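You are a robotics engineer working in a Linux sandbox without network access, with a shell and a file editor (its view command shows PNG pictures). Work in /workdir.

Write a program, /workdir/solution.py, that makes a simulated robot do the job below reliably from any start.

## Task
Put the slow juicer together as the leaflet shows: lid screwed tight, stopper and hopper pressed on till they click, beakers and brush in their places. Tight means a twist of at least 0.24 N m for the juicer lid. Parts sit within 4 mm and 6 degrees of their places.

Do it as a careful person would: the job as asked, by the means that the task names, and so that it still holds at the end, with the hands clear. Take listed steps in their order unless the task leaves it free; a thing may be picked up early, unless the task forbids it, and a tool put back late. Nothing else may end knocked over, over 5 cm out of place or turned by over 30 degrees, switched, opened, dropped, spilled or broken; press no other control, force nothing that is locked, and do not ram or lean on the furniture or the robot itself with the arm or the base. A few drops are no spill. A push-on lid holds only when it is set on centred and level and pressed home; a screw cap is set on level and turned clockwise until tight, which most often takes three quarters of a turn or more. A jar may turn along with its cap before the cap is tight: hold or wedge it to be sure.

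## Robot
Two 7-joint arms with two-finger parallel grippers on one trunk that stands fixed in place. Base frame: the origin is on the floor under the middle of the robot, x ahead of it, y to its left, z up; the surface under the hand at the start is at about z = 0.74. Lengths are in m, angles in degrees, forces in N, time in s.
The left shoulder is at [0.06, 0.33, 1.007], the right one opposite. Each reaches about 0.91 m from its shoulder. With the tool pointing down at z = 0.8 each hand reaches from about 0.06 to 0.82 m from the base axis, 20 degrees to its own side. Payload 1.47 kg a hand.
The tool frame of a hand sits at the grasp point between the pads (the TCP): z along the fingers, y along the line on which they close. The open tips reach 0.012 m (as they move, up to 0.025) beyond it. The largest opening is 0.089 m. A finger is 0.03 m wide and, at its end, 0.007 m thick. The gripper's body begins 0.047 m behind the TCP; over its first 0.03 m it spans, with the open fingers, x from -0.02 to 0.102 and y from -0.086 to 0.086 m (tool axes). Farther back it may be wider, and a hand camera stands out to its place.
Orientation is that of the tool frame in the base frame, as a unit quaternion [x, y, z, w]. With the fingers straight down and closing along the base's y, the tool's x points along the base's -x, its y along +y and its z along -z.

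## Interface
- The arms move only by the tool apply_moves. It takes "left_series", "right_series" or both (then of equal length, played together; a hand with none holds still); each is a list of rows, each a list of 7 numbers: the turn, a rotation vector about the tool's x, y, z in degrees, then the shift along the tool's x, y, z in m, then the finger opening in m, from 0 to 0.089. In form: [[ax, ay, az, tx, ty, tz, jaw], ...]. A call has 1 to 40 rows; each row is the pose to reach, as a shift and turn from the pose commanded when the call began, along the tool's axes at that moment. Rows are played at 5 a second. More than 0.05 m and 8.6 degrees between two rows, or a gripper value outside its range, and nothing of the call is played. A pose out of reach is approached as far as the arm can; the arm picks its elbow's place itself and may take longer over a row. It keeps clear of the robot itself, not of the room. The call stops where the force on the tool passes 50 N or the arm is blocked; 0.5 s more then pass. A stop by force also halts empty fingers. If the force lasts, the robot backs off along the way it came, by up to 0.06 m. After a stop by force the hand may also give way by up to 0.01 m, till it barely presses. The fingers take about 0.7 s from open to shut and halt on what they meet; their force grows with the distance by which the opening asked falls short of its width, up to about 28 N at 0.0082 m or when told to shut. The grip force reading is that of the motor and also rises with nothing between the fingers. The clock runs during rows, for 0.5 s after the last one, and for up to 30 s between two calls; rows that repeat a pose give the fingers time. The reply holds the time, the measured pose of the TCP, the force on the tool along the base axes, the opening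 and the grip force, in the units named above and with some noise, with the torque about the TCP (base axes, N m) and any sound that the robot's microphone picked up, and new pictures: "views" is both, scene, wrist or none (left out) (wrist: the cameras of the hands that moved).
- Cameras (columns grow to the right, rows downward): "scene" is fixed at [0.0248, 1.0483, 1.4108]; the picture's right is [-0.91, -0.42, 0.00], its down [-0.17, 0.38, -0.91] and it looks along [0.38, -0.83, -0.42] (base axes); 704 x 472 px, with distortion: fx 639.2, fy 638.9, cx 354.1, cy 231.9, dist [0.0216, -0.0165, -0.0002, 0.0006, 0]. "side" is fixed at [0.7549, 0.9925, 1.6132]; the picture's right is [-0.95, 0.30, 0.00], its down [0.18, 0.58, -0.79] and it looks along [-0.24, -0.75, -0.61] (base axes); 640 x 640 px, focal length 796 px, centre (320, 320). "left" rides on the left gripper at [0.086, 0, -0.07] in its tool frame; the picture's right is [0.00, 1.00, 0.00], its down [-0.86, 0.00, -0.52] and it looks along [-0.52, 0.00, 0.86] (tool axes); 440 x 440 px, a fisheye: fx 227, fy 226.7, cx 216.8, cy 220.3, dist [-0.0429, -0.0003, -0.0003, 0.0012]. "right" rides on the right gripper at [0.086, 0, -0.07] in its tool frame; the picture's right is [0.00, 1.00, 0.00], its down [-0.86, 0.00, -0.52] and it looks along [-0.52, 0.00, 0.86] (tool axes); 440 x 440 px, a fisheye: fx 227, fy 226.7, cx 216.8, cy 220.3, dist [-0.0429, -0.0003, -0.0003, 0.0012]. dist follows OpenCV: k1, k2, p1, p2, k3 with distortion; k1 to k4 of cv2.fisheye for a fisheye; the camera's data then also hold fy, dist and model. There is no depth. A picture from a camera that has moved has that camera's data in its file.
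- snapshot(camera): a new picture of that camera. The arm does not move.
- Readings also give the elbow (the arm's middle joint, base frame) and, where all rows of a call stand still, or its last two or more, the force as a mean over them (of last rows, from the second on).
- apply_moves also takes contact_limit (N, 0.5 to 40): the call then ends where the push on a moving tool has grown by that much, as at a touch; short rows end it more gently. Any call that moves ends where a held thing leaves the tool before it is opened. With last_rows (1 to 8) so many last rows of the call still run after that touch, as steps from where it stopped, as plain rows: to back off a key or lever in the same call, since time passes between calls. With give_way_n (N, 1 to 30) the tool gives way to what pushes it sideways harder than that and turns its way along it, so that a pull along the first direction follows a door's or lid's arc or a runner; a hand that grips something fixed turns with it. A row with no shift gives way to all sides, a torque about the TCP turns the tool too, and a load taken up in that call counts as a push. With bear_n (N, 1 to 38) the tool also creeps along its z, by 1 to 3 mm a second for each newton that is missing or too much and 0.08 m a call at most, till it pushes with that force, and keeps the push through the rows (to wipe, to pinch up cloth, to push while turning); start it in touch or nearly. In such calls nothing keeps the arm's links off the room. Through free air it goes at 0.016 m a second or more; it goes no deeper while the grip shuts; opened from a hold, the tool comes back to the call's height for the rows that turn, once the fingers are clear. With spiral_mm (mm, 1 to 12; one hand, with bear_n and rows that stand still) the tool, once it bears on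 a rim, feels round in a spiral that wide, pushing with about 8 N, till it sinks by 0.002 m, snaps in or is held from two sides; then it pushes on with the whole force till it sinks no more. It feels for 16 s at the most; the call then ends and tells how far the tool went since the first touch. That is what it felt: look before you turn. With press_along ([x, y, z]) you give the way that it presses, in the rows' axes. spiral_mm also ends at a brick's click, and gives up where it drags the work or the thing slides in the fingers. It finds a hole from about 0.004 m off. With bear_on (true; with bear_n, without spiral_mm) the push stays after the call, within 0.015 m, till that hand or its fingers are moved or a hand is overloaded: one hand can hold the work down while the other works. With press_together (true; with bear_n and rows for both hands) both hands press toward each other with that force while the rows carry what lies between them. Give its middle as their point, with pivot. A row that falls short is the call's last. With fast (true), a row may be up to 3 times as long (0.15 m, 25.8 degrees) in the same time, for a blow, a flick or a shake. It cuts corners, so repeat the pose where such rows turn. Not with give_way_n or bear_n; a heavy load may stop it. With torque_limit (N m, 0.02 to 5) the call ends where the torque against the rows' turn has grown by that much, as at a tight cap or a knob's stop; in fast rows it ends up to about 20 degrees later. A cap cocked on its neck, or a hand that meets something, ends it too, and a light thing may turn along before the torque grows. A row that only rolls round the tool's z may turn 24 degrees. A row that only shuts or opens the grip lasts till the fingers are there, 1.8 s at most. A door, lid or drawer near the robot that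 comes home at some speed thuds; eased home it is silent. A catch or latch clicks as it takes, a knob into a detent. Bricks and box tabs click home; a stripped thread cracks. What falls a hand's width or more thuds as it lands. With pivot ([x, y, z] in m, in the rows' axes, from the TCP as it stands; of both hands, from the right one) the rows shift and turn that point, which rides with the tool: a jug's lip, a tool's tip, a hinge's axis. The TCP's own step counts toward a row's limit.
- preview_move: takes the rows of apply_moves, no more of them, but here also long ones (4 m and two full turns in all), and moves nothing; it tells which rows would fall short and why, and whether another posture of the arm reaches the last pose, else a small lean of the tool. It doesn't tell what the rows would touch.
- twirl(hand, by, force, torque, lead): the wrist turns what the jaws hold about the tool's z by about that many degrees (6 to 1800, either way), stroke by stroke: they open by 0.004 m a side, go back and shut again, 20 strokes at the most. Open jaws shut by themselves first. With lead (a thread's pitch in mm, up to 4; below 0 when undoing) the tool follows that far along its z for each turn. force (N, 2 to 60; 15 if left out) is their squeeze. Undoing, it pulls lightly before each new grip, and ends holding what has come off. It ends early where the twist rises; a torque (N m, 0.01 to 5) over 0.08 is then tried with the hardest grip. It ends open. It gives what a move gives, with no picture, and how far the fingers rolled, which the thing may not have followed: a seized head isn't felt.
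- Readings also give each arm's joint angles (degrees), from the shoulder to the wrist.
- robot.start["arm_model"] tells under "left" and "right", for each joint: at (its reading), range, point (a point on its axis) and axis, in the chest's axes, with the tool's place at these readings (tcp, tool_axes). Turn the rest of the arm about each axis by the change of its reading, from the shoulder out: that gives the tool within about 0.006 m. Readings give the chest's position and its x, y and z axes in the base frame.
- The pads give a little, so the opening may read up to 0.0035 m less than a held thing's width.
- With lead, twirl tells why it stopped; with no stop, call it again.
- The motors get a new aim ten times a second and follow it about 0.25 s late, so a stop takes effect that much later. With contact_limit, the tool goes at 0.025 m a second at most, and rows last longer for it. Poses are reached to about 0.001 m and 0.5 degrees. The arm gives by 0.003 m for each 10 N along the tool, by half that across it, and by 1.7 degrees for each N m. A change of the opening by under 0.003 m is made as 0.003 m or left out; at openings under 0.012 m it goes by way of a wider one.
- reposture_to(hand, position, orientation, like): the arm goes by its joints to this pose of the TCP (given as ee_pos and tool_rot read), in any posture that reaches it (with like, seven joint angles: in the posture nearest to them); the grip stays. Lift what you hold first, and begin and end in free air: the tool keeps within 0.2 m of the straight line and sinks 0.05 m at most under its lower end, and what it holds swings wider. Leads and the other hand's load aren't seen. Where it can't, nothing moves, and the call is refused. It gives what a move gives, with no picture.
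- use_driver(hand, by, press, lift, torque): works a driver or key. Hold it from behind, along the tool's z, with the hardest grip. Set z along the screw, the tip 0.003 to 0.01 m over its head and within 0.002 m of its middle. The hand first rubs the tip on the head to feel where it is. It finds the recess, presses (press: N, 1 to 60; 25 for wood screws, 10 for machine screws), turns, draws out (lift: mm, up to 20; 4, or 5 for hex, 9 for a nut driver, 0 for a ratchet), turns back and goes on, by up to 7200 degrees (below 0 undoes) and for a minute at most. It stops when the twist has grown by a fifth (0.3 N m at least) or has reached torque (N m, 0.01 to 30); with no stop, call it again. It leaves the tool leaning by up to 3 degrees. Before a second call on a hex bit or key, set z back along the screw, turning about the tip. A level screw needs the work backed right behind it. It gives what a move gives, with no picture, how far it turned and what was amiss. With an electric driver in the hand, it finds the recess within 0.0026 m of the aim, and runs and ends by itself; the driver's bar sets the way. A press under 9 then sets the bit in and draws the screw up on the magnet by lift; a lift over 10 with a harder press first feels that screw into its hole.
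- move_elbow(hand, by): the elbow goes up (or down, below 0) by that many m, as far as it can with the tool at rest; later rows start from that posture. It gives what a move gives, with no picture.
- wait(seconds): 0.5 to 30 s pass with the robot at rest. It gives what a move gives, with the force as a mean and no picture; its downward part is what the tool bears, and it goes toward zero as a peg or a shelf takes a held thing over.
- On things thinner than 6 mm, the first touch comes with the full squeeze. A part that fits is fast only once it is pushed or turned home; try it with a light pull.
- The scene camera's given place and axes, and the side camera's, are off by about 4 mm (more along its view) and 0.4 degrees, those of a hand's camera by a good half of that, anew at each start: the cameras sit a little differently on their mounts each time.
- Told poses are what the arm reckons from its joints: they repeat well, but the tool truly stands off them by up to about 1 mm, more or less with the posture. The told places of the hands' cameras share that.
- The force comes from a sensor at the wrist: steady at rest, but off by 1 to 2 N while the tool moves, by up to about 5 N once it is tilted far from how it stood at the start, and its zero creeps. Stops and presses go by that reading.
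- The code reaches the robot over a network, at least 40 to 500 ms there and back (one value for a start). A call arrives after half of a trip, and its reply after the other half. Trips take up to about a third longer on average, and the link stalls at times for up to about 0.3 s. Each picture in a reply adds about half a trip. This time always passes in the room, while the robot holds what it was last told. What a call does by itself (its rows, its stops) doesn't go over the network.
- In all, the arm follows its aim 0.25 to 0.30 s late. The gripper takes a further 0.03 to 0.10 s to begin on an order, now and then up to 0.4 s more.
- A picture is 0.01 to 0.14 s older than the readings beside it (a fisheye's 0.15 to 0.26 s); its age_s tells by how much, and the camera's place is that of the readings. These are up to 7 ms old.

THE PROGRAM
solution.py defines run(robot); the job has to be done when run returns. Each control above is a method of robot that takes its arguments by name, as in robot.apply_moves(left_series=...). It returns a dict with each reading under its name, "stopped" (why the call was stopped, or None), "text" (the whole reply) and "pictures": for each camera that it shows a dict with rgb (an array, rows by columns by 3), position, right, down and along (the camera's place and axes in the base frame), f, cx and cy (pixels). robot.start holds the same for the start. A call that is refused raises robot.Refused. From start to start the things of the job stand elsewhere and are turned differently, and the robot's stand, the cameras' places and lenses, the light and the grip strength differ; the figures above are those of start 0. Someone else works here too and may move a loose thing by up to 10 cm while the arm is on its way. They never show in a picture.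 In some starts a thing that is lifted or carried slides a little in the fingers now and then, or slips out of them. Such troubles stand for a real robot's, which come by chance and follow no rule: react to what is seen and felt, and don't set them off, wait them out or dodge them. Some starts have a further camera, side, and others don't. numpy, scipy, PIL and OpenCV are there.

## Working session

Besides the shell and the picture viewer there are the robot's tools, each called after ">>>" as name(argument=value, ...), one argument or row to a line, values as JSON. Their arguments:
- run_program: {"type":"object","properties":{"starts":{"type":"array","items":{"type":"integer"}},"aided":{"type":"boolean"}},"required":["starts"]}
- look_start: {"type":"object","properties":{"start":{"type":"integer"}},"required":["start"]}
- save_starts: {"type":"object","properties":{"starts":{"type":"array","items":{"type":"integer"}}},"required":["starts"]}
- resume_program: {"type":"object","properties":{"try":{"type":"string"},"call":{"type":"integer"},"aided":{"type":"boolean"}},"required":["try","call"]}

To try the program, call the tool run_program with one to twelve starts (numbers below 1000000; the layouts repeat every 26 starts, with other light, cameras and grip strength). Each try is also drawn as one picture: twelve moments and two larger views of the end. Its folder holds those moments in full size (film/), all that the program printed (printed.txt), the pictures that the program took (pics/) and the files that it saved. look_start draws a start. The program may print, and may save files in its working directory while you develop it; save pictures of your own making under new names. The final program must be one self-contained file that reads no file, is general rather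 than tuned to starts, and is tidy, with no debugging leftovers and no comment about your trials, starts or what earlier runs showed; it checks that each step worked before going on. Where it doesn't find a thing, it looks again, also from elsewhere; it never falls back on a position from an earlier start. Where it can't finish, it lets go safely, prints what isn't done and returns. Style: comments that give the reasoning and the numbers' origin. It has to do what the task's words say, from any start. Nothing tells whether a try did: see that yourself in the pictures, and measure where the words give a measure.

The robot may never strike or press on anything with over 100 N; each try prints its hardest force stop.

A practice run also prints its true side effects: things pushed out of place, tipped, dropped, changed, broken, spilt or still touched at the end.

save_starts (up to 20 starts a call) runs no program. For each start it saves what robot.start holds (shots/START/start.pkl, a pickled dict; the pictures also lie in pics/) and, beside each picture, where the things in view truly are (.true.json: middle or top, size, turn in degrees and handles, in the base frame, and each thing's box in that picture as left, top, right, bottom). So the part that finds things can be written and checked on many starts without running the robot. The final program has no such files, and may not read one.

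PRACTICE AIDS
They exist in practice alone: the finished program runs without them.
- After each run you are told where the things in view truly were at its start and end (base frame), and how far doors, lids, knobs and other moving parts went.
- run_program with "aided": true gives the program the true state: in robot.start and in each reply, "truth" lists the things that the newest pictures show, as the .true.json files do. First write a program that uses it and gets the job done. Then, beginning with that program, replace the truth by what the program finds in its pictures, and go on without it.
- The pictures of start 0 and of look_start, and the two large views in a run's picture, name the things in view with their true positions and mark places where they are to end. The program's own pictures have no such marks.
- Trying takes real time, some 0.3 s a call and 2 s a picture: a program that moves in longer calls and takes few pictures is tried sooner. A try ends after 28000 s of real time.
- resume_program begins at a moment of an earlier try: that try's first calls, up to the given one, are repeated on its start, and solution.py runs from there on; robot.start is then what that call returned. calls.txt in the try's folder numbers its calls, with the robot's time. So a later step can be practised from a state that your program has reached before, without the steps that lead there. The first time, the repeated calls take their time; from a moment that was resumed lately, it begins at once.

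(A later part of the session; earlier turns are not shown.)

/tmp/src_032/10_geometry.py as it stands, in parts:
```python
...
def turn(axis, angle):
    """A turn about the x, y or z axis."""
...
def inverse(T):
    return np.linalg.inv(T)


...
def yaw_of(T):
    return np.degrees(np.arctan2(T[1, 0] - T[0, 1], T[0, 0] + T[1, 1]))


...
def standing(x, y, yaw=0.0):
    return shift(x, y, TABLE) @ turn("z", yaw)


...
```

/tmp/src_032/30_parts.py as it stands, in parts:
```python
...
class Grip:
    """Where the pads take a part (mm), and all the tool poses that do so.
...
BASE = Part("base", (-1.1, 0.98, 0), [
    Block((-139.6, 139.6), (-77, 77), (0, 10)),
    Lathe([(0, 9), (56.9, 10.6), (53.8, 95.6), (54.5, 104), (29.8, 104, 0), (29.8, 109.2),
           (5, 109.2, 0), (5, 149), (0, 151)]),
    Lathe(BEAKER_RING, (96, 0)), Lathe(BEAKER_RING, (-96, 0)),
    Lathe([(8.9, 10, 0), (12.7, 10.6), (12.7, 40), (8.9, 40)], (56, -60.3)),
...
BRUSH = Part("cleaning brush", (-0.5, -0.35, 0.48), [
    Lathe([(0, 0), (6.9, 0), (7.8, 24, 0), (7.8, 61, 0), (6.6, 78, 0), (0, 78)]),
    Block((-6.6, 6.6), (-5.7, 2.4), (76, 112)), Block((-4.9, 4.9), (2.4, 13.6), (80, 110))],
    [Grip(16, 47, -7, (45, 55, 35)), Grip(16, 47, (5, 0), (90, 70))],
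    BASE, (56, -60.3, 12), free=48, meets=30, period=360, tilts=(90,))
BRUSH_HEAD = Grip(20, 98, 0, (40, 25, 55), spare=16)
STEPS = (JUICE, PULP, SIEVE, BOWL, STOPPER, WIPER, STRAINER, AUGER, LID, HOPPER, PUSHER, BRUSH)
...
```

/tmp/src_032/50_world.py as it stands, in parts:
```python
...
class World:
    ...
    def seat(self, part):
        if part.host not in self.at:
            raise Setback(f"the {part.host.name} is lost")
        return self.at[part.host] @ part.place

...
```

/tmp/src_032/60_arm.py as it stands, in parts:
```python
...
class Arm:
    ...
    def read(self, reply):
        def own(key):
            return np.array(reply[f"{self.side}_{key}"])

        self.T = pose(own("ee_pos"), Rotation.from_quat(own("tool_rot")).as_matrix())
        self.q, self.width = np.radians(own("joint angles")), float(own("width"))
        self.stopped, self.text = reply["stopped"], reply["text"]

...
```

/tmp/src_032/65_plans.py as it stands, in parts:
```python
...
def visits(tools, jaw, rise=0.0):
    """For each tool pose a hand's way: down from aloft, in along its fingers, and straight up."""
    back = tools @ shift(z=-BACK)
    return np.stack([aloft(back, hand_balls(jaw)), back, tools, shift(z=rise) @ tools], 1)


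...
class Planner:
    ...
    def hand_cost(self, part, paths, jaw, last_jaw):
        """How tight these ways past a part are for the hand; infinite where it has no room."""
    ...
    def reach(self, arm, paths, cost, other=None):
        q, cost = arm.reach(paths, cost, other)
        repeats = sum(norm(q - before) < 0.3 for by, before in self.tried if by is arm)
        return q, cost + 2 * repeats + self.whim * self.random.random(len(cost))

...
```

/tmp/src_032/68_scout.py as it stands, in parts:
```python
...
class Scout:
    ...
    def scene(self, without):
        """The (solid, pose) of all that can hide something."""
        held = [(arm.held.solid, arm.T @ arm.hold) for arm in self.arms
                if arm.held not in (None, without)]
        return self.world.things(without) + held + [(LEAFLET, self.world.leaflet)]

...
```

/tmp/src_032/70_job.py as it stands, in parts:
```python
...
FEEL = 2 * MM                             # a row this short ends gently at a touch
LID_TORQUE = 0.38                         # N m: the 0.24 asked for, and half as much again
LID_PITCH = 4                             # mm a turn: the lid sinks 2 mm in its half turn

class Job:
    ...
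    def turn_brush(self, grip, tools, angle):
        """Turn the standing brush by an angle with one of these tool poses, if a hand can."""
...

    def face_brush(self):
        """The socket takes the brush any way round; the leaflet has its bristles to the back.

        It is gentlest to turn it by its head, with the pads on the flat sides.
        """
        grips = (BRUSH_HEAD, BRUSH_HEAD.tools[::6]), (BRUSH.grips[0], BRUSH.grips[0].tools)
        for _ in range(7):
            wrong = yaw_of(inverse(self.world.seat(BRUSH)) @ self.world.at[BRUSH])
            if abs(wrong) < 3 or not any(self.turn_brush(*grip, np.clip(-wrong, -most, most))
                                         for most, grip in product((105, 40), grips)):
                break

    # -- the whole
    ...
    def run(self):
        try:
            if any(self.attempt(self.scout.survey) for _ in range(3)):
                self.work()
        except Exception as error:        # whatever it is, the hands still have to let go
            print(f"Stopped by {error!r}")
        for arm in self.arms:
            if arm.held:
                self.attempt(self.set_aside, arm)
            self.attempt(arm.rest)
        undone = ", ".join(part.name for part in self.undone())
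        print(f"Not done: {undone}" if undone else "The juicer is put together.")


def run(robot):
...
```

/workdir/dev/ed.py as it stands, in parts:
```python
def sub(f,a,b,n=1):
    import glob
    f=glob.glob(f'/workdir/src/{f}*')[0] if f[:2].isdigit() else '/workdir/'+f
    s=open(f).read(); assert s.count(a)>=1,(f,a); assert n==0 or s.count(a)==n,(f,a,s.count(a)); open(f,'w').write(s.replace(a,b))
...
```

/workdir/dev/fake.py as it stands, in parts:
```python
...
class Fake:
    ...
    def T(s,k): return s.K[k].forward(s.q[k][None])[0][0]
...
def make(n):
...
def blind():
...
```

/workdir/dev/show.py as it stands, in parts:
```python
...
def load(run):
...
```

View /workdir/runs/032_start109/film.png

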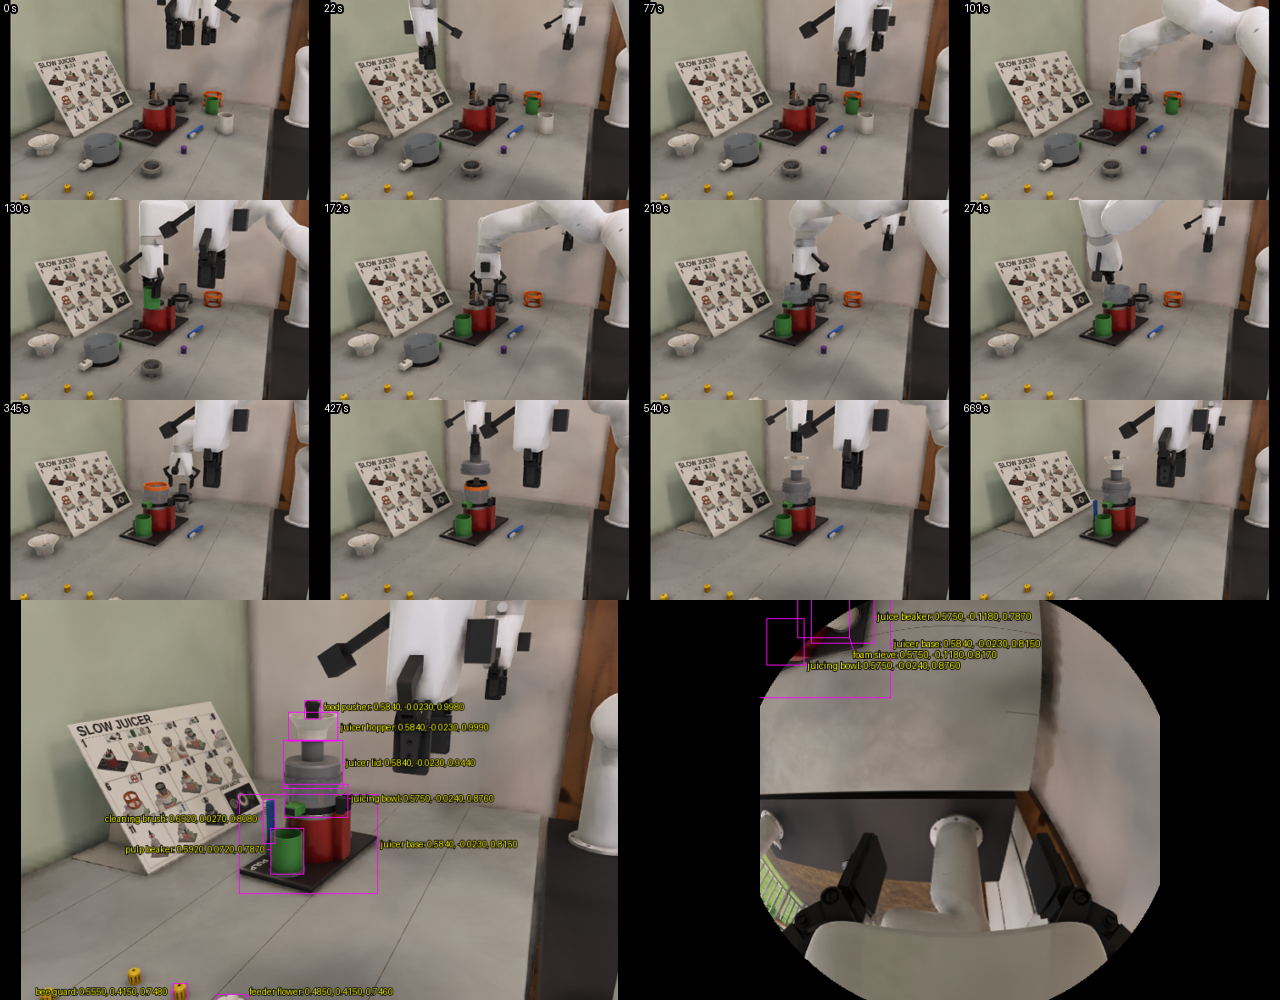

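```bash
cd /workdir && cat dev/p1.py && sed -n 1,140p src/60_arm.py && for s in $(seq 0 25); do python - <<EOF
import json,glob
f=sorted(glob.glob('shots/$s/pics/*scene.true.json')+glob.glob('shots/$s/*scene.true.json'))
if f:
    d=json.load(open(f[0])); d=d if isinstance(d,list) else d.get('things',d)
    for t in d:
        if t.get('name')=='juicer base': print($s, {k:v for k,v in t.items() if k not in('box','name','size')})
EOF
done
```

```text
exec(open('/workdir/dev/fake.py').read()); blind()
for n in map(int,sys.argv[1:]) if len(sys.argv)>1 else range(26):
    r,j=make(n); out.clear(); t0=time.time()
    for p in STEPS:
        if p not in j.world.at: out.append(p.name[-4:]+':?'); j.world.at[p]=j.world.seat(p); j.world.fitted.add(p)
        try: j.assemble(p); p is BRUSH and j.face_brush()
        except Setback as e:
            out.append(f'[{p.name}: {e}]')
            for a in j.arms: a.held=None
            j.world.at[p]=j.world.seat(p); j.world.fitted.add(p); j.world.lost={}
    print(n,' '.join(out),'byaw=%.0f'%yaw_of(inverse(j.world.seat(BRUSH))@j.world.at[BRUSH]),f'T={r.t:.0f} calls={r.calls} cpu={time.time()-t0:.0f}',flush=True)


# ---------------------------------------------------------------------------
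# One arm: its calls to the robot, and the planning of its ways
# ---------------------------------------------------------------------------

# Loose parts may be moved unseen, so hands travel above the tallest of them, which is 96 mm.
CRUISE = TABLE + 0.115


def underside(tools, balls):
    return (carry(tools, balls[:, :3])[..., 2] - balls[:, 3]).min(-1)


def aloft(tools, balls):
    """The tool poses, raised as far as it takes for all the balls to be at cruising height."""
    raised = tools.copy()
    raised[..., 2, 3] += np.maximum(0, CRUISE - underside(tools, balls))
    return raised


def ball_gap(middles, radii, others, other_radii):
    """The least gap between two sets of balls, for each of n postures."""
    squares = (np.sum(middles ** 2, -1)[..., None] + np.sum(others ** 2, -1)[..., None, :]
               - 2 * middles @ np.swapaxes(others, -1, -2))
    return (np.sqrt(np.abs(squares)) - radii[:, None] - other_radii).min((-1, -2))


class Arm:
    def __init__(self, robot, side, world):
        self.robot, self.side, self.world = robot, side, world
        self.chain = Chain(robot.start, side)
        self.inward = -np.sign(self.chain.shoulder[1])
        self.column = self.chain.shoulder - np.outer([0.0, 0.07, 0.14, 0.21], UP)
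        self.other = None
        self.mount = np.zeros(6)
        self.jaw = OPEN
        self.held = self.grip = None      # the part in the fingers, and how it was taken
        self.hold = None                  # its pose in the tool frame
        self.clicked = False
        self.read(robot.start)
        self.aim = self.T                 # the pose from which the next rows count
        # At rest the hand hangs close before its own shoulder, clear of the other arm's work.
        rest = pose(self.chain.shoulder + [0.24, 0, 0.04]) @ turn("z", 180) @ POINT_DOWN
        self.resting = self.chain.postures(rest[None], np.radians([10 * self.inward]))[0][0]

    # -- calls

    def read(self, reply):
        def own(key):
            return np.array(reply[f"{self.side}_{key}"])

        self.T = pose(own("ee_pos"), Rotation.from_quat(own("tool_rot")).as_matrix())
        self.q, self.width = np.radians(own("joint angles")), float(own("width"))
        self.stopped, self.text = reply["stopped"], reply["text"]

    def call(self, control, aim, **arguments):
        """One call to the robot. aim is the pose that it commands if nothing stops it, if known."""
        self.read(getattr(self.robot, control)(**arguments))
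        # Rows count from the commanded pose, which the reading lags by up to 1 mm.
        arrived = aim is not None and not self.stopped and apart(self.T, aim)[0] < 4 * MM
        self.aim = aim if arrived else self.T
        self.clicked |= bool(re.search("heard:.*(snap|click)", self.text))
        if self.held and (self.width < self.grip.width / 3 or "left the tool" in self.text):
            lost, self.held = self.held, None
            self.world.lose(lost, standing(*middle_of(lost, self.T @ self.hold)[:2]))
            raise Setback(f"the {lost.name} slipped out of the fingers")

    def play(self, poses, **options):
        rows = inverse(self.aim) @ np.array(poses)
        spins = Rotation.from_matrix(rows[:, :3, :3]).as_rotvec(degrees=True)
        series = np.c_[spins, rows[:, :3, 3], np.full(len(rows), self.jaw)].tolist()
        self.call("apply_moves", None if "bear_n" in options else poses[-1],
                  **{f"{self.side}_series": series}, **options)

    def line(self, A, B, step):
        distance, angle = apart(A, B)
        count = int(max(distance / step, angle / 6)) + 1
        return [between(A, B, (k + 1) / count) for k in range(count)]

    def move(self, *goals, step=0.02, **options):
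        """Straight from goal to goal, a step a row. Tells whether nothing stopped it."""
        poses = [T for A, B in zip((self.aim, *goals), goals) for T in self.line(A, B, step)]
        for first in range(0, len(poses), 40):
            self.play(poses[first:first + 40], **options)
            if self.stopped:
                return False
        return True

    def bear_down(self, newtons, **options):
        """Press straight down for a second, however the tool leans."""
        down = -self.aim[2, :3]
        self.play([self.aim] * 5, bear_n=newtons, press_along=down.tolist(), **options)

    def set_jaw(self, jaw):
        if jaw != self.jaw:
            self.jaw = jaw
            self.play([self.aim])

    def wait(self):
        self.call("wait", self.aim, seconds=0.5)

    def look(self):
        self.wait()                       # a picture is up to 0.26 s older than its readings
        picture = self.robot.snapshot(camera=self.side)["pictures"][self.side]
        return View(picture, self.mount, self.T, hand_balls(self.width))

    # -- clearance

    def balls(self):
        """Balls over the hand and what it holds, in the tool frame."""
        balls = hand_balls(self.width)
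        if self.held:
            load = carry(self.hold, self.held.solid.points)
            balls = np.vstack([balls, np.c_[load, np.full(len(load), 2 * MM)]])
        return balls

    def body(self, q):
        """Middles and radii of a few balls over the whole arm, for the other one to avoid."""
        tools, points, axes = self.chain.forward(q[None])
        links, radii = self.chain.link_balls(points, axes)
        return (np.vstack([links[0], self.column, carry(tools[0], HAND_HULL[:, :3])]),
                np.r_[radii, [COLUMN] * len(self.column), HAND_HULL[:, 3]])

    def gaps(self, q, other, balls=None):
        """Clearances (n x k) of postures from the robot and, for links and balls, from the room."""
        tools, points, axes = self.chain.forward(q)
        links, radii = self.chain.link_balls(points, axes)
        sizes = HAND_HULL if balls is None else balls
        hand = carry(tools, sizes[:, :3])
        gaps = [self.world.gaps(links, radii).min(1),
                ball_gap(links, radii, *other) - 0.02,
                ball_gap(hand, sizes[:, 3], *other) - 0.02,
                ball_gap(hand, sizes[:, 3], links[:, :4], radii[:4]) - 0.01,
                ball_gap(hand, sizes[:, 3], self.column, COLUMN) - 0.01]
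        if balls is not None:
            gaps += [self.world.hand_gap(tools, balls), underside(tools, balls) - (CRUISE - 0.035)]
        return np.column_stack(gaps)

    # -- planning
0 {'centre': [0.579, -0.039, 0.815], 'yaw': -92.0, 'tilt': 0, 'foot_top_z': [0.74, 0.891]}
1 {'centre': [0.583, -0.022, 0.815], 'yaw': -86.0, 'tilt': 0, 'foot_top_z': [0.74, 0.891]}
2 {'centre': [0.59, -0.03, 0.815], 'yaw': -90.0, 'tilt': 0, 'foot_top_z': [0.74, 0.891]}
3 {'centre': [0.594, -0.018, 0.815], 'yaw': -90.0, 'tilt': 0, 'foot_top_z': [0.74, 0.891]}
4 {'centre': [0.643, 0.028, 0.815], 'yaw': 9.0, 'tilt': 0, 'foot_top_z': [0.74, 0.891]}
5 {'centre': [0.584, -0.023, 0.815], 'yaw': 85.0, 'tilt': 0, 'foot_top_z': [0.74, 0.891]}
6 {'centre': [0.603, -0.027, 0.815], 'yaw': -93.0, 'tilt': 0, 'foot_top_z': [0.74, 0.891]}
7 {'centre': [0.584, -0.028, 0.815], 'yaw': -89.0, 'tilt': 0, 'foot_top_z': [0.74, 0.891]}
8 {'centre': [0.592, -0.04, 0.815], 'yaw': -91.0, 'tilt': 0, 'foot_top_z': [0.74, 0.891]}
9 {'centre': [0.625, -0.006, 0.815], 'yaw': -83.0, 'tilt': 0, 'foot_top_z': [0.74, 0.891]}
10 {'centre': [0.59, -0.03, 0.815], 'yaw': -90.0, 'tilt': 0, 'foot_top_z': [0.74, 0.891]}
11 {'centre': [0.576, -0.012, 0.815], 'yaw': -91.0, 'tilt': 0, 'foot_top_z': [0.74, 0.891]}
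12 {'centre': [0.598, -0.028, 0.815], 'yaw': -86.0, 'tilt': 0, 'foot_top_z': [0.74, 0.891]}
13 {'centre': [0.59, -0.13, 0.815], 'yaw': -90.0, 'tilt': 0, 'foot_top_z': [0.74, 0.891]}
14 {'centre': [0.576, -0.127, 0.815], 'yaw': -89.0, 'tilt': 0, 'foot_top_z': [0.74, 0.891]}
15 {'centre': [0.589, -0.082, 0.815], 'yaw': -91.0, 'tilt': 0, 'foot_top_z': [0.74, 0.891]}
16 {'centre': [0.596, -0.028, 0.815], 'yaw': -94.0, 'tilt': 0, 'foot_top_z': [0.74, 0.891]}
17 {'centre': [0.595, -0.03, 0.815], 'yaw': -87.0, 'tilt': 0, 'foot_top_z': [0.74, 0.891]}
18 {'centre': [0.586, -0.048, 0.815], 'yaw': -91.0, 'tilt': 0, 'foot_top_z': [0.74, 0.891]}
19 {'centre': [0.593, -0.072, 0.815], 'yaw': -97.0, 'tilt': 0, 'foot_top_z': [0.74, 0.891]}
20 {'centre': [0.589, -0.015, 0.815], 'yaw': -90.0, 'tilt': 0, 'foot_top_z': [0.74, 0.891]}
21 {'centre': [0.587, -0.025, 0.815], 'yaw': -93.0, 'tilt': 0, 'foot_top_z': [0.74, 0.891]}
22 {'centre': [0.583, -0.115, 0.815], 'yaw': -89.0, 'tilt': 0, 'foot_top_z': [0.74, 0.891]}
23 {'centre': [0.59, -0.03, 0.815], 'yaw': -90.0, 'tilt': 0, 'foot_top_z': [0.74, 0.891]}
24 {'centre': [0.609, -0.047, 0.815], 'yaw': -88.0, 'tilt': 0, 'foot_top_z': [0.74, 0.891]}
25 {'centre': [0.574, -0.05, 0.815], 'yaw': -90.0, 'tilt': 0, 'foot_top_z': [0.74, 0.891]}
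```

```bash
cd /workdir && cat dev/fake.py && sed -n 140,267p src/60_arm.py
```

```text
# kinematic stand-in for the robot: tests the planner offline
import sys,glob; sys.path.insert(0,'/workdir/dev')
from common import truth,start,sheet,loadpics
for f in sorted(glob.glob('/workdir/src/*.py'))+['/workdir/dev/hooks.py']: exec(compile(open(f).read(),f,'exec'))
class Fake:
    class Refused(Exception): pass
    def __init__(s,n):
        s.start=start(n); s.K={k:Chain(s.start,k) for k in ('left','right')}; s.q={k:s.K[k].rest for k in s.K}; s.w={k:OPEN for k in s.K}; s.t=0; s.job=None; s.calls=0; s.width=0.02
    def T(s,k): return s.K[k].forward(s.q[k][None])[0][0]
    def rep(s):
        r=dict(stopped=None,text='',time=s.t); s.calls+=1
        for k in s.K:
            T=s.T(k); r.update({k+'_ee_pos':T[:3,3],k+'_tool_rot':Rotation.from_matrix(T[:3,:3]).as_quat(),k+'_joint angles':np.degrees(s.q[k]),k+'_width':s.w[k],k+'_wrist_force':[0,0,0],k+'_torque':[0,0,0]})
        return r
    def wait(s,seconds): s.t+=seconds; return s.rep()
    def reposture_to(s,hand,position,orientation,like):
        s.t+=1.2+np.abs(np.radians(like)-s.q[hand]).max()/0.9; s.q[hand]=np.radians(like); return s.rep()
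    def twirl(s,**kw): s.t+=15; return dict(s.rep(),text='rolled: 180 rose to the torque')
    def apply_moves(s,**kw):
        for k in s.K:
            if k+'_series' in kw:
                T=s.T(k)
                for row in kw[k+'_series']:
                    q,ok=s.K[k].solve(s.q[k][None],(T@small(np.r_[row[3:6],np.radians(row[:3])]))[None],rounds=9); s.q[k]=q[0]; s.t+=0.2
                    if not ok[0]: print('   !! short')
                    s.w[k]=max(row[6],s.width if row[6]==0 else 0)
        s.t+=0.5; return dict(s.rep(),stopped='touch' if kw.get('contact_limit')==3 else None,text='heard: snap' if kw.get('bear_n',0)>10 else '')
def make(n):
    r=Fake(n); j=Job(r); tr=truth(n)
    for p in ALL.values():
        t=true_of(p,tr)
        if t:
            j.world.at[p]=T=true_pose(p,t)
            if p is not BRUSH: T[2,3]=TABLE
    y=[t for t in tr if t['name']=='juicer leaflet']
    y=y[0]['centre'][1] if y else {15:-.08,19:-.08,13:-.13,14:-.13,22:-.13}.get(n,-.03)
    j.world.leaflet=standing(0.815,y)@LEAFLET_LEAN; j.world.wall=y-0.47
    j.world.fitted.add(BASE)
    return r,j

class Seen:
    def __init__(s,views,part,T,*a): s.T=T; s.sure=s.shown=True; s.merit=1
def blind():
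    Arm.look=lambda s:s.wait(); globals().update(sight_resting=Seen,sight_either=Seen); Scout.review=lambda *a,**k:True
    def hunt(s,p):
        T=s.world.lost[p]; rest=min(p.rests,key=lambda r:abs(tilt_of(r)-tilt_of(T))); a=T[:3,2]
        if abs(tilt_of(rest)-tilt_of(T))>1: T=shift(*middle_of(p,T)[:2])@turn('z',np.degrees(np.arctan2(a[1],a[0])))@rest
        T=shift(z=TABLE-p.solid.lowest(T))@T
        if BASE.solid.distance(carry(inverse(s.world.at[BASE])@T,p.solid.points)).min()<-0.002: T=shift(z=0.01)@T
        s.world.move(p,T)
    Scout.hunt=hunt
    wrap_method(Planner,'rakes',lambda j,r,dt,*a: out.append(f'rake{np.isfinite(r[1]).sum()}@'+'%.2f,%.2f'%tuple(middle_of(a[0],j.world.at[a[0]])[:2])))
    lift=Job.lift
    def f(j,p,o): j.robot.width=o.grip.width; out.append(f"{p.name.split()[0 if 'beaker' in p.name else -1][:3]}:{o.arm.side[0]}{180-tilt_of(o.grip.tools[o.index]):.0f}"+'*'*p.grips.index(o.grip)+f"/{o.cost:.0f}"); return lift(j,p,o)
    Job.lift=f
    wrap_method(Job,'turn_brush',lambda j,r,dt,g,t,a: r and out.append(f'turn{"H" if g is BRUSH_HEAD else ""}{a:.0f}'))
    wrap_method(Planner,'carriage',lambda j,r,dt,*a: r[1] is None and out.append('(joint)'))
out=[]
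    # -- planning

    def follow(self, q, paths, other=None):
        """The cost of following each path of tool poses (n x m) from each posture.

        It grows with tightness and stretch, and is infinite where the arm cannot follow.
        The other arm is at rest, unless its posture is given.
        """
        other = self.other.body(self.other.resting if other is None else other)
        able, gap, bend = True, AMPLE, np.inf
        for goals in np.swapaxes(paths, 0, 1):
            q, reached = self.chain.solve(q, goals, rounds=7)
            able = able & reached & self.chain.easy(q)
            gap, bend = np.minimum(gap, self.gaps(q, other).min(1)), np.minimum(bend, q[:, 3])
        stretch = np.maximum(0, (60 - np.degrees(bend)) / 12) ** 2
        return np.where(able & (gap > 4 * MM), 3 * (1 - gap / AMPLE) + stretch, np.inf)

    def reach(self, paths, cost, other=None):
        """For each path, the best posture to begin it in, and its cost added to the one given."""
        swivels = self.inward * np.array([10.0, 30.0, 55.0, -15.0])
        costs = np.full((len(paths), len(swivels)), np.inf)
        firsts = np.zeros((*costs.shape, 7))
        path, choice = np.nonzero(np.isfinite(cost)[:, None] & (costs > 0))
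        if len(path):
            swivel = np.radians(swivels[choice])
            firsts[path, choice], able = self.chain.postures(paths[path, 0], swivel)
            path, choice = path[able], choice[able]
        if len(path):
            costs[path, choice] = (cost[path] + 0.15 * choice
                                   + self.follow(firsts[path, choice], paths[path], other))
        return firsts[np.arange(len(paths)), costs.argmin(1)], costs.min(1)

    def detours(self, q):
        """Postures above q, and drawn in from it toward the shoulder or the table's middle."""
        tool = self.chain.forward(q[None])[0][0]
        lures = (0, (0.0, 0.04, 0.14)), ([0.33, 0.2 * self.inward, 0], (0.08, 0.2))
        pulls = [far * unit((self.chain.shoulder + toward - tool[:3, 3]) * [1, 1, 0])
                 for toward, fars in lures for far in fars]
        goals = np.array([pose(rise * UP + pull) @ tool
                          for rise in (0.0, 0.05, 0.12, 0.2, 0.3) for pull in pulls])[1:]
        found, reached = self.chain.solve(np.tile(q, (len(goals), 1)), goals, rounds=14)
        return found[reached]

    def wriggles(self, q):
        """Postures scattered round q, for a corner from which no plain detour leads."""
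        return q + np.random.default_rng(0).normal(0, 0.35, (80, 7))

    def legs(self, a, b):
        """The postures that part the way from a to b into calls of reposture_to.

        Each stays well within what that control allows, so it has no cause to go another way.
        """
        path = self.chain.forward(np.linspace(a, b, 15))[0][:, :3, 3]
        if (norm(path - np.linspace(path[0], path[-1], 15)).max() < 0.13
                and path[:, 2].min() > path[[0, -1], 2].min() - 0.03):
            return [b]
        return self.legs(a, (a + b) / 2) + self.legs((a + b) / 2, b)

    def route(self, goal, stops):
        """The quickest clear way to a posture, if any: the postures to pass, joint by joint."""
        other, balls = self.other.body(self.other.q), self.balls()
        roomy = self.chain.easy(stops) & (self.gaps(stops, other, balls) > 0).all(1)
        nodes = np.vstack([self.q, goal, stops[roomy]])
        ends = self.chain.forward(nodes[:2])[0][:, :3, 3]
        at_ends = self.gaps(nodes[:2], other, balls).clip(None, 0.012) - 3 * MM

        @cache
        def clear(a, b):
            length = np.abs(nodes[b] - nodes[a]) @ LEVERS
            q = np.linspace(nodes[a], nodes[b], int(length / 0.02) + 3)
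            path = self.chain.forward(q)[0][:, :3, 3]
            # Close to a tight end the way may be as tight; farther off it keeps 2 cm.
            need = np.min(at_ends + 0.1 * norm(path[:, None] - ends)[..., None], 1)
            return all((self.gaps(q[k::3], other, balls) >= need[k::3].clip(None, 0.02)).all()
                       for k in range(3))

        moves = np.abs(nodes[:, None] - nodes)
        seconds = 1.2 + moves.max(2) / 0.9 + 0.2 * norm(moves)    # 1.2 s a call, 0.9 rad a second
        while (before := dijkstra(seconds, indices=1, return_predecessors=True)[1])[0] >= 0:
            way = [0]
            while way[-1] != 1:
                way.append(before[way[-1]])
            blocked = next(((a, b) for a, b in zip(way, way[1:]) if not clear(a, b)), None)
            if not blocked:
                return [q for a, b in zip(way, way[1:]) for q in self.legs(nodes[a], nodes[b])]
            seconds[blocked] = seconds[blocked[::-1]] = np.inf
        return []

    def rise(self):
        """Straight up to cruising height, or as near to it as the arm has reach and room for."""
        way = np.linspace(self.aim, aloft(self.aim, self.balls()), 8)
        q, reached = self.chain.solve(np.tile(self.q, (len(way), 1)), way, rounds=12)
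        clear = self.gaps(q, self.other.body(self.other.q)).min(1) > 0
        high = way[max(np.flatnonzero(reached & clear & self.chain.easy(q)), default=0)]
        if high[2, 3] > self.aim[2, 3] + 8 * MM:
            self.move(high)

    def swing(self, q, halvings=3):
        """One leg of a route. The robot keeps wider margins, and refuses fewer short legs."""
        tool = self.chain.forward(q[None])[0][0]
        try:
            self.call("reposture_to", tool, hand=self.side, position=tool[:3, 3].tolist(),
                      orientation=Rotation.from_matrix(tool[:3, :3]).as_quat().tolist(),
                      like=np.degrees(q).tolist())
        except self.robot.Refused:
            if halvings:
                self.swing((self.q + q) / 2, halvings - 1)
                self.swing(q, halvings - 1)
            else:
                self.move(tool, contact_limit=5)
        if self.stopped or apart(self.T, tool)[0] > 0.01:
            raise Setback(f"the {self.side} arm was held up on its way")

    def travel(self, goal):
        """Tells whether there was a way to the posture."""
        if np.abs(goal - self.q).max() < np.radians(2):
            return True
        self.rise()
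        stops = np.vstack([self.detours(self.q), self.detours(goal)])
        way = (self.route(goal, stops)
               or self.route(goal, np.vstack([stops, self.wriggles(self.q), self.wriggles(goal)])))
        for q in way:
            self.swing(q)
        return bool(way)

    def rest(self):
        if not self.travel(self.resting):
            raise Setback(f"the {self.side} arm has no clear way back")
```

```bash
cd /workdir && export OMP_NUM_THREADS=1 && cat > dev/b5.py <<'EOF'
exec(open('/workdir/dev/fake.py').read()); blind()
def setup(x,y,yaw):
    r,j=make(5); w=j.world
    w.at[BASE]=standing(x,y)@turn('z',yaw)
    for p in STEPS[:-1]: w.at[p]=w.seat(p); w.fitted.add(p)
    return r,j
if __name__=='__main__':
  for x,y,yaw in [(0.584,-0.023,85),(0.59,-0.03,-90),(0.643,0.028,9),(0.62,0,60),(0.62,0,120)]:
    r,j=setup(x,y,yaw); w=j.world; w.at[BRUSH]=T=w.seat(BRUSH); w.fitted.add(BRUSH)
    print(x,y,yaw)
    for name,g in [('h%d/%d'%(h,p),Grip(wd,h,b,(p,),spare=sp)) for wd,h,b,sp,ps in [(20,98,0,16,(15,25,40,55,70)),(20,106,0,10,(15,25,40,55)),(16,47,-7,20,(35,45,55)),(16,66,-4,12,(25,35,45,55,70))] for p in ps]:
        rows=[]
        for sgn in (0,24):
            az=np.arange(0,360,5)
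            tools=np.array([turn('z',a) for a in az])@g.tools[sgn]
            paths=visits(T@tools,g.open); cost=j.planner.hand_cost(BRUSH,paths,g.open,g.open)
            d=np.round(np.degrees(np.arctan2(-tools[:,1,2],-tools[:,0,2]))/5).astype(int)%72
            line=['.']*72
            ok=[np.isfinite(a.reach(paths,cost)[1]) for a in j.arms]
            for k in range(72):
                if np.isfinite(cost[k]): line[d[k]]='-LRB'[ok[0][k]+2*ok[1][k]]
            rows.append(''.join(line[36:]+line[:18]))
        print('  %8s'%name,*rows)
EOF
python dev/b5.py
```

```text
0.584 -0.023 85
    h98/15 ...................................................... ..................---------LLLLLLLLLL.................
    h98/25 ...............------............LLLLLLL.............. ...............--------------LLLLLLLLLLL..............
    h98/40 ............-------------------LLLLLLLLLLL............ ............-------------------LLLLLLLLLLL............
    h98/55 ..........----------------------LLLLLLLL.............. ..........----------------------LLLLLLLL..............
    h98/70 ........----...............------LLLLLLL.............. ........----...............------LLLLLLL..............
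   h106/15 ...................................................... .................----------LLLLLLLLLL.................
   h106/25 ..............-----................LLLLL.............. ..............----------------LLLLLLLLLL..............
   h106/40 ............-------------------LLLLLLLLLLL............ ............-------------------LLLLLLLLLLL............
   h106/55 ..........----------------------LLLLLLLLLL............ ..........----------------------LLLLLLLLLL............
    h47/35 ...........------..................................... ...........-------------------LLLLLLL.................
    h47/45 ..........---------------------LLLLL.................. ..........---------------------LLLLL..................
    h47/55 .........------.........--------LLL................... .........------.........--------LLL...................
    h66/25 ...............-...................................... ...............--------------LLLLLLLL.................
    h66/35 ............------------------LLLLLLL................. ............------------------LLLLLLL.................
    h66/45 ..........---------------------LLLLLLLL............... ..........---------------------LLLLLLLL...............
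    h66/55 .........--------.....----------LLLLLLLL.............. .........--------.....----------LLLLLLLL..............
    h66/70 ........--.................------LLLL................. ........--.................------LLLL.................
0.59 -0.03 -90
    h98/15 ...................................................... ..................BBBBBBBBBBBBBBBBBBB.................
    h98/25 ...............BBBBBB............BRRRRRR.............. ...............BBBBBBBBBBBBBBBBBBBRRRRRR..............
    h98/40 ............BBBBBBBBBBBBBBBBBBBRRRRRRRRRRR............ ............BBBBBBBBBBBBBBBBBBBRRRRRRRRRRR............
    h98/55 ..........BBBBBBBBBBBBBBBBRRRRRRRRRRRRRR.............. ..........BBBBBBBBBBBBBBBBRRRRRRRRRRRRRR..............
    h98/70 ........BBBBBBBBBBBBBBBBBRRRRRRRRRRRRRRR.............. ........BBBBBBBBBBBBBBBBRRRRRRRRRRRRRRRR..............
   h106/15 ...................................................... .................BBBBBBBBBBBBBBBBBBBB.................
   h106/25 ..............BBBBB................RRRRR.............. ..............BBBBBBBBBBBBBBBBBBBBRRRRRR..............
   h106/40 ............BBBBBBBBBBBBBBBBBBBRRRRRRRRRRR............ ............BBBBBBBBBBBBBBBBBBBRRRRRRRRRRR............
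   h106/55 ..........BBBBBBBBBBBBBBBBRRRRRRRRRRRRRRRR............ ..........BBBBBBBBBBBBBBBBRRRRRRRRRRRRRRRR............
    h47/35 ...........BBBBBB..................................... ...........BBBBBBBBBBBBBBBBBBBBBRRRRR.................
    h47/45 ..........BBBBBBBBBBBBBBBBBRRRRRRRRR.................. ..........BBBBBBBBBBBBBBBBBRRRRRRRRR..................
    h47/55 .........BBBBBBBBBBBBBBBBBRRRRRRRRR................... .........BBBBBBBBBBBBBBBBBRRRRRRRRR...................
    h66/25 ...............B...................................... ...............BBBBBBBBBBBBBBBBBBBRRR.................
    h66/35 ............BBBBBBBBBBBBBBBBBBBBRRRRR................. ............BBBBBBBBBBBBBBBBBBBBRRRRR.................
    h66/45 ..........BBBBBBBBBBBBBBBBBBRRRRRRRRRRR............... ..........BBBBBBBBBBBBBBBBBBRRRRRRRRRRR...............
    h66/55 .........BBBBBBBBBBBBBBBBBRRRRRRRRRRRRRR.............. .........BBBBBBBBBBBBBBBBBRRRRRRRRRRRRRR..............
    h66/70 ........BBBBBBBBBBBBBBBBBRRRRRRRRRRRR................. ........BBBBBBBBBBBBBBBBR-RRRRRRRRRRR.................
0.643 0.028 9
    h98/15 ...................................................... ..................R------------------.................
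    h98/25 ...............RRRRR-............-------.............. ...............RRRRR--------------------..............
    h98/40 ............RRRRRRRR----------------------............ ............RRRRRRRR----------------------............
    h98/55 ..........RRRRRRRRRR--------.......................... ..........RRRRRRRRRR--------..........................
    h98/70 ........RRRRRRRRRRR-----.............................. ........RRRRRRRRRRR-----..............................
   h106/15 ...................................................... .................RR------------------.................
   h106/25 ..............RRRRR................-----.............. ..............RRRRRR--------------------..............
   h106/40 ............RRRRRRRR----------------------............ ............RRRRRRRR----------------------............
   h106/55 ..........RRRRRRRRRR---------............-............ ..........RRRRRRRRRR---------............-............
    h47/35 ...........RRRRRR..................................... ...........RRRRRRRRR-----------.......................
    h47/45 ..........RRRRRRRRRR----------........................ ..........RRRRRRRRRR-------...........................
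    h47/55 .........RRRRRRRRRRR------............................ .........RRRRRRRRRRR-----.............................
    h66/25 ...............R...................................... ...............RRRRR-----------------.................
    h66/35 ............RRRRRRRR-----------------................. ............RRRRRRRR-----------------.................
    h66/45 ..........RRRRRRRRRR-------------------............... ..........RRRRRRRRRR---------.........................
    h66/55 .........RRRRRRRRRRR------............................ .........RRRRRRRRRRR------............................
    h66/70 ........RRRRRRRRRRR----............................... ........RRRRRRRRRRR----...............................
0.62 0 60
    h98/15 ...................................................... ..................-------------------.................
    h98/25 ...............------............------L.............. ...............------------------------L..............
    h98/40 ............---------------------------LLL............ ............---------------------------LLL............
    h98/55 ..........--------.............--------L.............. ..........--------.............--------L..............
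    h98/70 ........R-----....................------.............. ........R-----....................------..............
   h106/15 ...................................................... .................--------------------.................
   h106/25 ..............-----................----L.............. ..............-------------------------L..............
   h106/40 ............---------------------------LLL............ ............---------------------------LLL............
   h106/55 ..........---------...........---------LLL............ ..........---------...........---------LLL............
    h47/35 ...........------..................................... ...........--------------------------.................
    h47/45 ..........-----------.......--------.................. ..........--------.............-----..................
    h47/55 .........R------.................--................... .........R------.................--...................
    h66/25 ...............-...................................... ...............----------------------.................
    h66/35 ............-------------------------................. ............-------------------------.................
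    h66/45 ..........-----------------------------............... ..........----------.........----------...............
    h66/55 .........R-------...............-------L.............. .........R-------...............-------L..............
    h66/70 ........R----.....................---................. ........R----......................--.................
0.62 0 120
    h98/15 ...................................................... ..................LLLLLLLLLLLLLLLLLLL.................
    h98/25 ...............------............LLLLLLB.............. ...............------LLLLLLLLLLLLLLLLLLB..............
    h98/40 ............-----------LLLLLLLLLLLLLLLLBBB............ ............-----------LLLLLLLLLLLLLLLLBBB............
    h98/55 ..........---------------LLLLLLLLLLLLLLB.............. ..........---------------LLLLLLLLLLLLLLB..............
    h98/70 ..................-------LLLLLLLLLLLLLLL.............. ..................-------LLLLLLLLLLLLLLL..............
   h106/15 ...................................................... .................LLLLLLLLLLLLLLLLLLLL.................
   h106/25 ..............-----................LLLLB.............. ..............-------LLLLLLLLLLLLLLLLLLB..............
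   h106/40 ............-----------LLLLLLLLLLLLLLLLBBB............ ............-----------LLLLLLLLLLLLLLLLBBB............
   h106/55 ..........---------------LLLLLLLLLLLLLLBBB............ ..........---------------LLLLLLLLLLLLLLBBB............
    h47/35 ...........------..................................... ...........------------LLLLLLLLLLLLLL.................
    h47/45 ..........--------------LLLLLLLLLLLL.................. ..........--------------LLLLLLLLLLLL..................
    h47/55 ................---------LLLLLLLLLL................... ................---------LLLLLLLLLL...................
    h66/25 ...............-...................................... ...............-----LLLLLLLLLLLLLLLLL.................
    h66/35 ............-----------LLLLLLLLLLLLLL................. ............-----------LLLLLLLLLLLLLL.................
    h66/45 ..........--------------LLLLLLLLLLLLLLL............... ..........--------------LLLLLLLLLLLLLLL...............
    h66/55 .........--...-----------LLLLLLLLLLLLLLB.............. .........--...-----------LLLLLLLLLLLLLLB..............
    h66/70 ...................-------LLLLLLLLLLL................. ...................-------LLLLLLLLLLL.................
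```

```bash
cd /workdir && export OMP_NUM_THREADS=1 && python - <<'EOF'
exec(open('dev/ed.py').read())
sub('70','''    def face_brush(self):
        """The socket takes the brush any way round; the leaflet has its bristles to the back.

        It is gentlest to turn it by its head, with the pads on the flat sides.
        """
        grips = (BRUSH_HEAD, BRUSH_HEAD.tools[::6]), (BRUSH.grips[0], BRUSH.grips[0].tools)
        for _ in range(7):
            wrong = yaw_of(inverse(self.world.seat(BRUSH)) @ self.world.at[BRUSH])
            if abs(wrong) < 3 or not any(self.turn_brush(*grip, np.clip(-wrong, -most, most))
                                         for most, grip in product((105, 40), grips)):
                break
''','''    def brush_error(self):
        """The socket takes the brush any way round; the leaflet has its bristles to the back."""
        return yaw_of(inverse(self.world.seat(BRUSH)) @ self.world.at[BRUSH])

    def face_brush(self):
        """Turn the brush in the longest strokes that there is room for; by its head is gentlest."""
        grips = (BRUSH_HEAD, BRUSH_HEAD.tools[::6]), (BRUSH.grips[0], BRUSH.grips[0].tools)
        for _ in range(20):                           # enough for half a turn in the shortest ones
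            wrong = self.brush_error()
            if abs(wrong) < ALLOWED_TURN / 2 or not any(
                    self.turn_brush(*grip, np.clip(-wrong, -most, most))
                    for most, grip in product((105, 40, 20, 10), grips)):
                break
''')
sub('70','''LID_PITCH = 4 ''','''ALLOWED_TURN = 6                          # degrees from a part's place, as the task has it
LID_PITCH = 4 ''')
sub('70','''        undone = ", ".join(part.name for part in self.undone())
''','''        undone = ", ".join(part.name for part in self.undone())
        if not undone and abs(self.brush_error()) > ALLOWED_TURN:
            undone = "turning the brush's bristles to the back"
''')
EOF
python - <<'EOF'
s=open('/workdir/src/70_job.py').read()
a='ALLOWED_TURN = 6                          # degrees from a part\'s place, as the task has it\n'
s=s.replace(a,'').replace('LID_TORQUE = 0.38 ',a+'LID_TORQUE = 0.38 ')
open('/workdir/src/70_job.py','w').write(s)
EOF
sed -n 5,14p src/70_job.py; python dev/p1.py 5 4 0; cat dev/resume.py dev/go.py; tail -40 runs/032_start109/calls.txt | cut -c1-150
```

```text
# ---------------------------------------------------------------------------

TRIES = 12                                # for each part
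TOUCH = 4                                 # N; the force reading wanders by 2 N on the move
FEEL = 2 * MM                             # a row this short ends gently at a touch
ALLOWED_TURN = 6                          # degrees from a part's place, as the task has it
LID_TORQUE = 0.38                         # N m: the 0.24 asked for, and half as much again
LID_PITCH = 4                             # mm a turn: the lid sinks 2 mm in its half turn


5 jui:l0/1 pul:r0/1 sie:l0/3 bow:l0/1 sto:r0/2 fra:r0/3 con:r0/2 aug:r0/1 lid:r0/1 hop:l35/1 pus:r15/1 bru:l45/10 turnH-20 turn-20 turn-20 turnH-40 turn-20 turn-20 turnH-25 byaw=0 T=473 calls=287 cpu=23
4 jui:l0/0 pul:l15/4 sie:l0/2 bow:l0/1 sto:l0/2 fra:r0/3 con:r15**/9 aug:l15/2 lid:r15/2 hop:l35/0 pus:r30/2 bru:r45/4 turnH-40 turn-50 byaw=-0 T=418 calls=243 cpu=28
0 jui:r0/0 pul:r0/0 sie:l0/2 bow:l0/1 sto:l15/4 fra:r0/3 con:r0/2 aug:r15/3 lid:r0/0 hop:l35/0 pus:r30/2 bru:l55/5 turnH-90 byaw=0 T=410 calls=237 cpu=19
# resume.py RUN.START CALL extra.py : dev build that goes on from the look with that call number; extra.py defines go_on(job, arm)
import sys,glob,pickle,base64,os
run,st=map(int,sys.argv[1].split('.')); L=pickle.load(open(f'/workdir/runs/{run:03d}_start{st}/log.pkl','rb'))
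l=[l for l in L if l['n']==int(sys.argv[2])][0]; l.setdefault('fastened',[n for n in l['fitted'] if n[-3:] in ('per','lid')]); l.setdefault('grip',0)
st=pickle.load(open(f"/workdir/shots/{st if os.path.exists(f'/workdir/shots/{st}') else st%26}/start.pkl",'rb')); st={k:st[k] for k in ('arm_model','chest position','chest axes')}
os.system(f'/workdir/dev/build.sh dev {sys.argv[3]}')
open('/workdir/solution.py','a').write(f"\nRESUME = {base64.b64encode(pickle.dumps((l,st)))!r}\n")

def go_on(job, arm):
    job.scout.survey = lambda: None
    job.run()
294 584.9 s reposture_to
295 586.0 s wait
296 586.2 s snapshot
297 590.2 s apply_moves
298 591.3 s wait
299 591.4 s snapshot
300 594.1 s apply_moves
301 595.3 s apply_moves
302 597.2 s apply_moves
303 606.5 s apply_moves
304 609.9 s apply_moves
305 611.0 s wait
306 611.1 s snapshot
307 617.0 s apply_moves
308 618.1 s wait
309 618.2 s snapshot
310 619.6 s apply_moves
311 620.4 s apply_moves
312 625.3 s apply_moves
313 626.3 s apply_moves
314 627.7 s apply_moves
315 628.8 s wait
316 628.9 s snapshot
317 632.7 s apply_moves
318 635.6 s reposture_to
319 637.1 s apply_moves
320 638.9 s reposture_to
321 641.2 s reposture_to
322 642.3 s wait
323 642.4 s snapshot
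324 647.4 s reposture_to
325 648.5 s reposture_to
326 649.7 s apply_moves
327 653.3 s reposture_to
328 654.4 s wait
329 654.5 s snapshot
330 662.2 s reposture_to
331 663.3 s wait
332 663.4 s snapshot
333 668.6 s reposture_to
```

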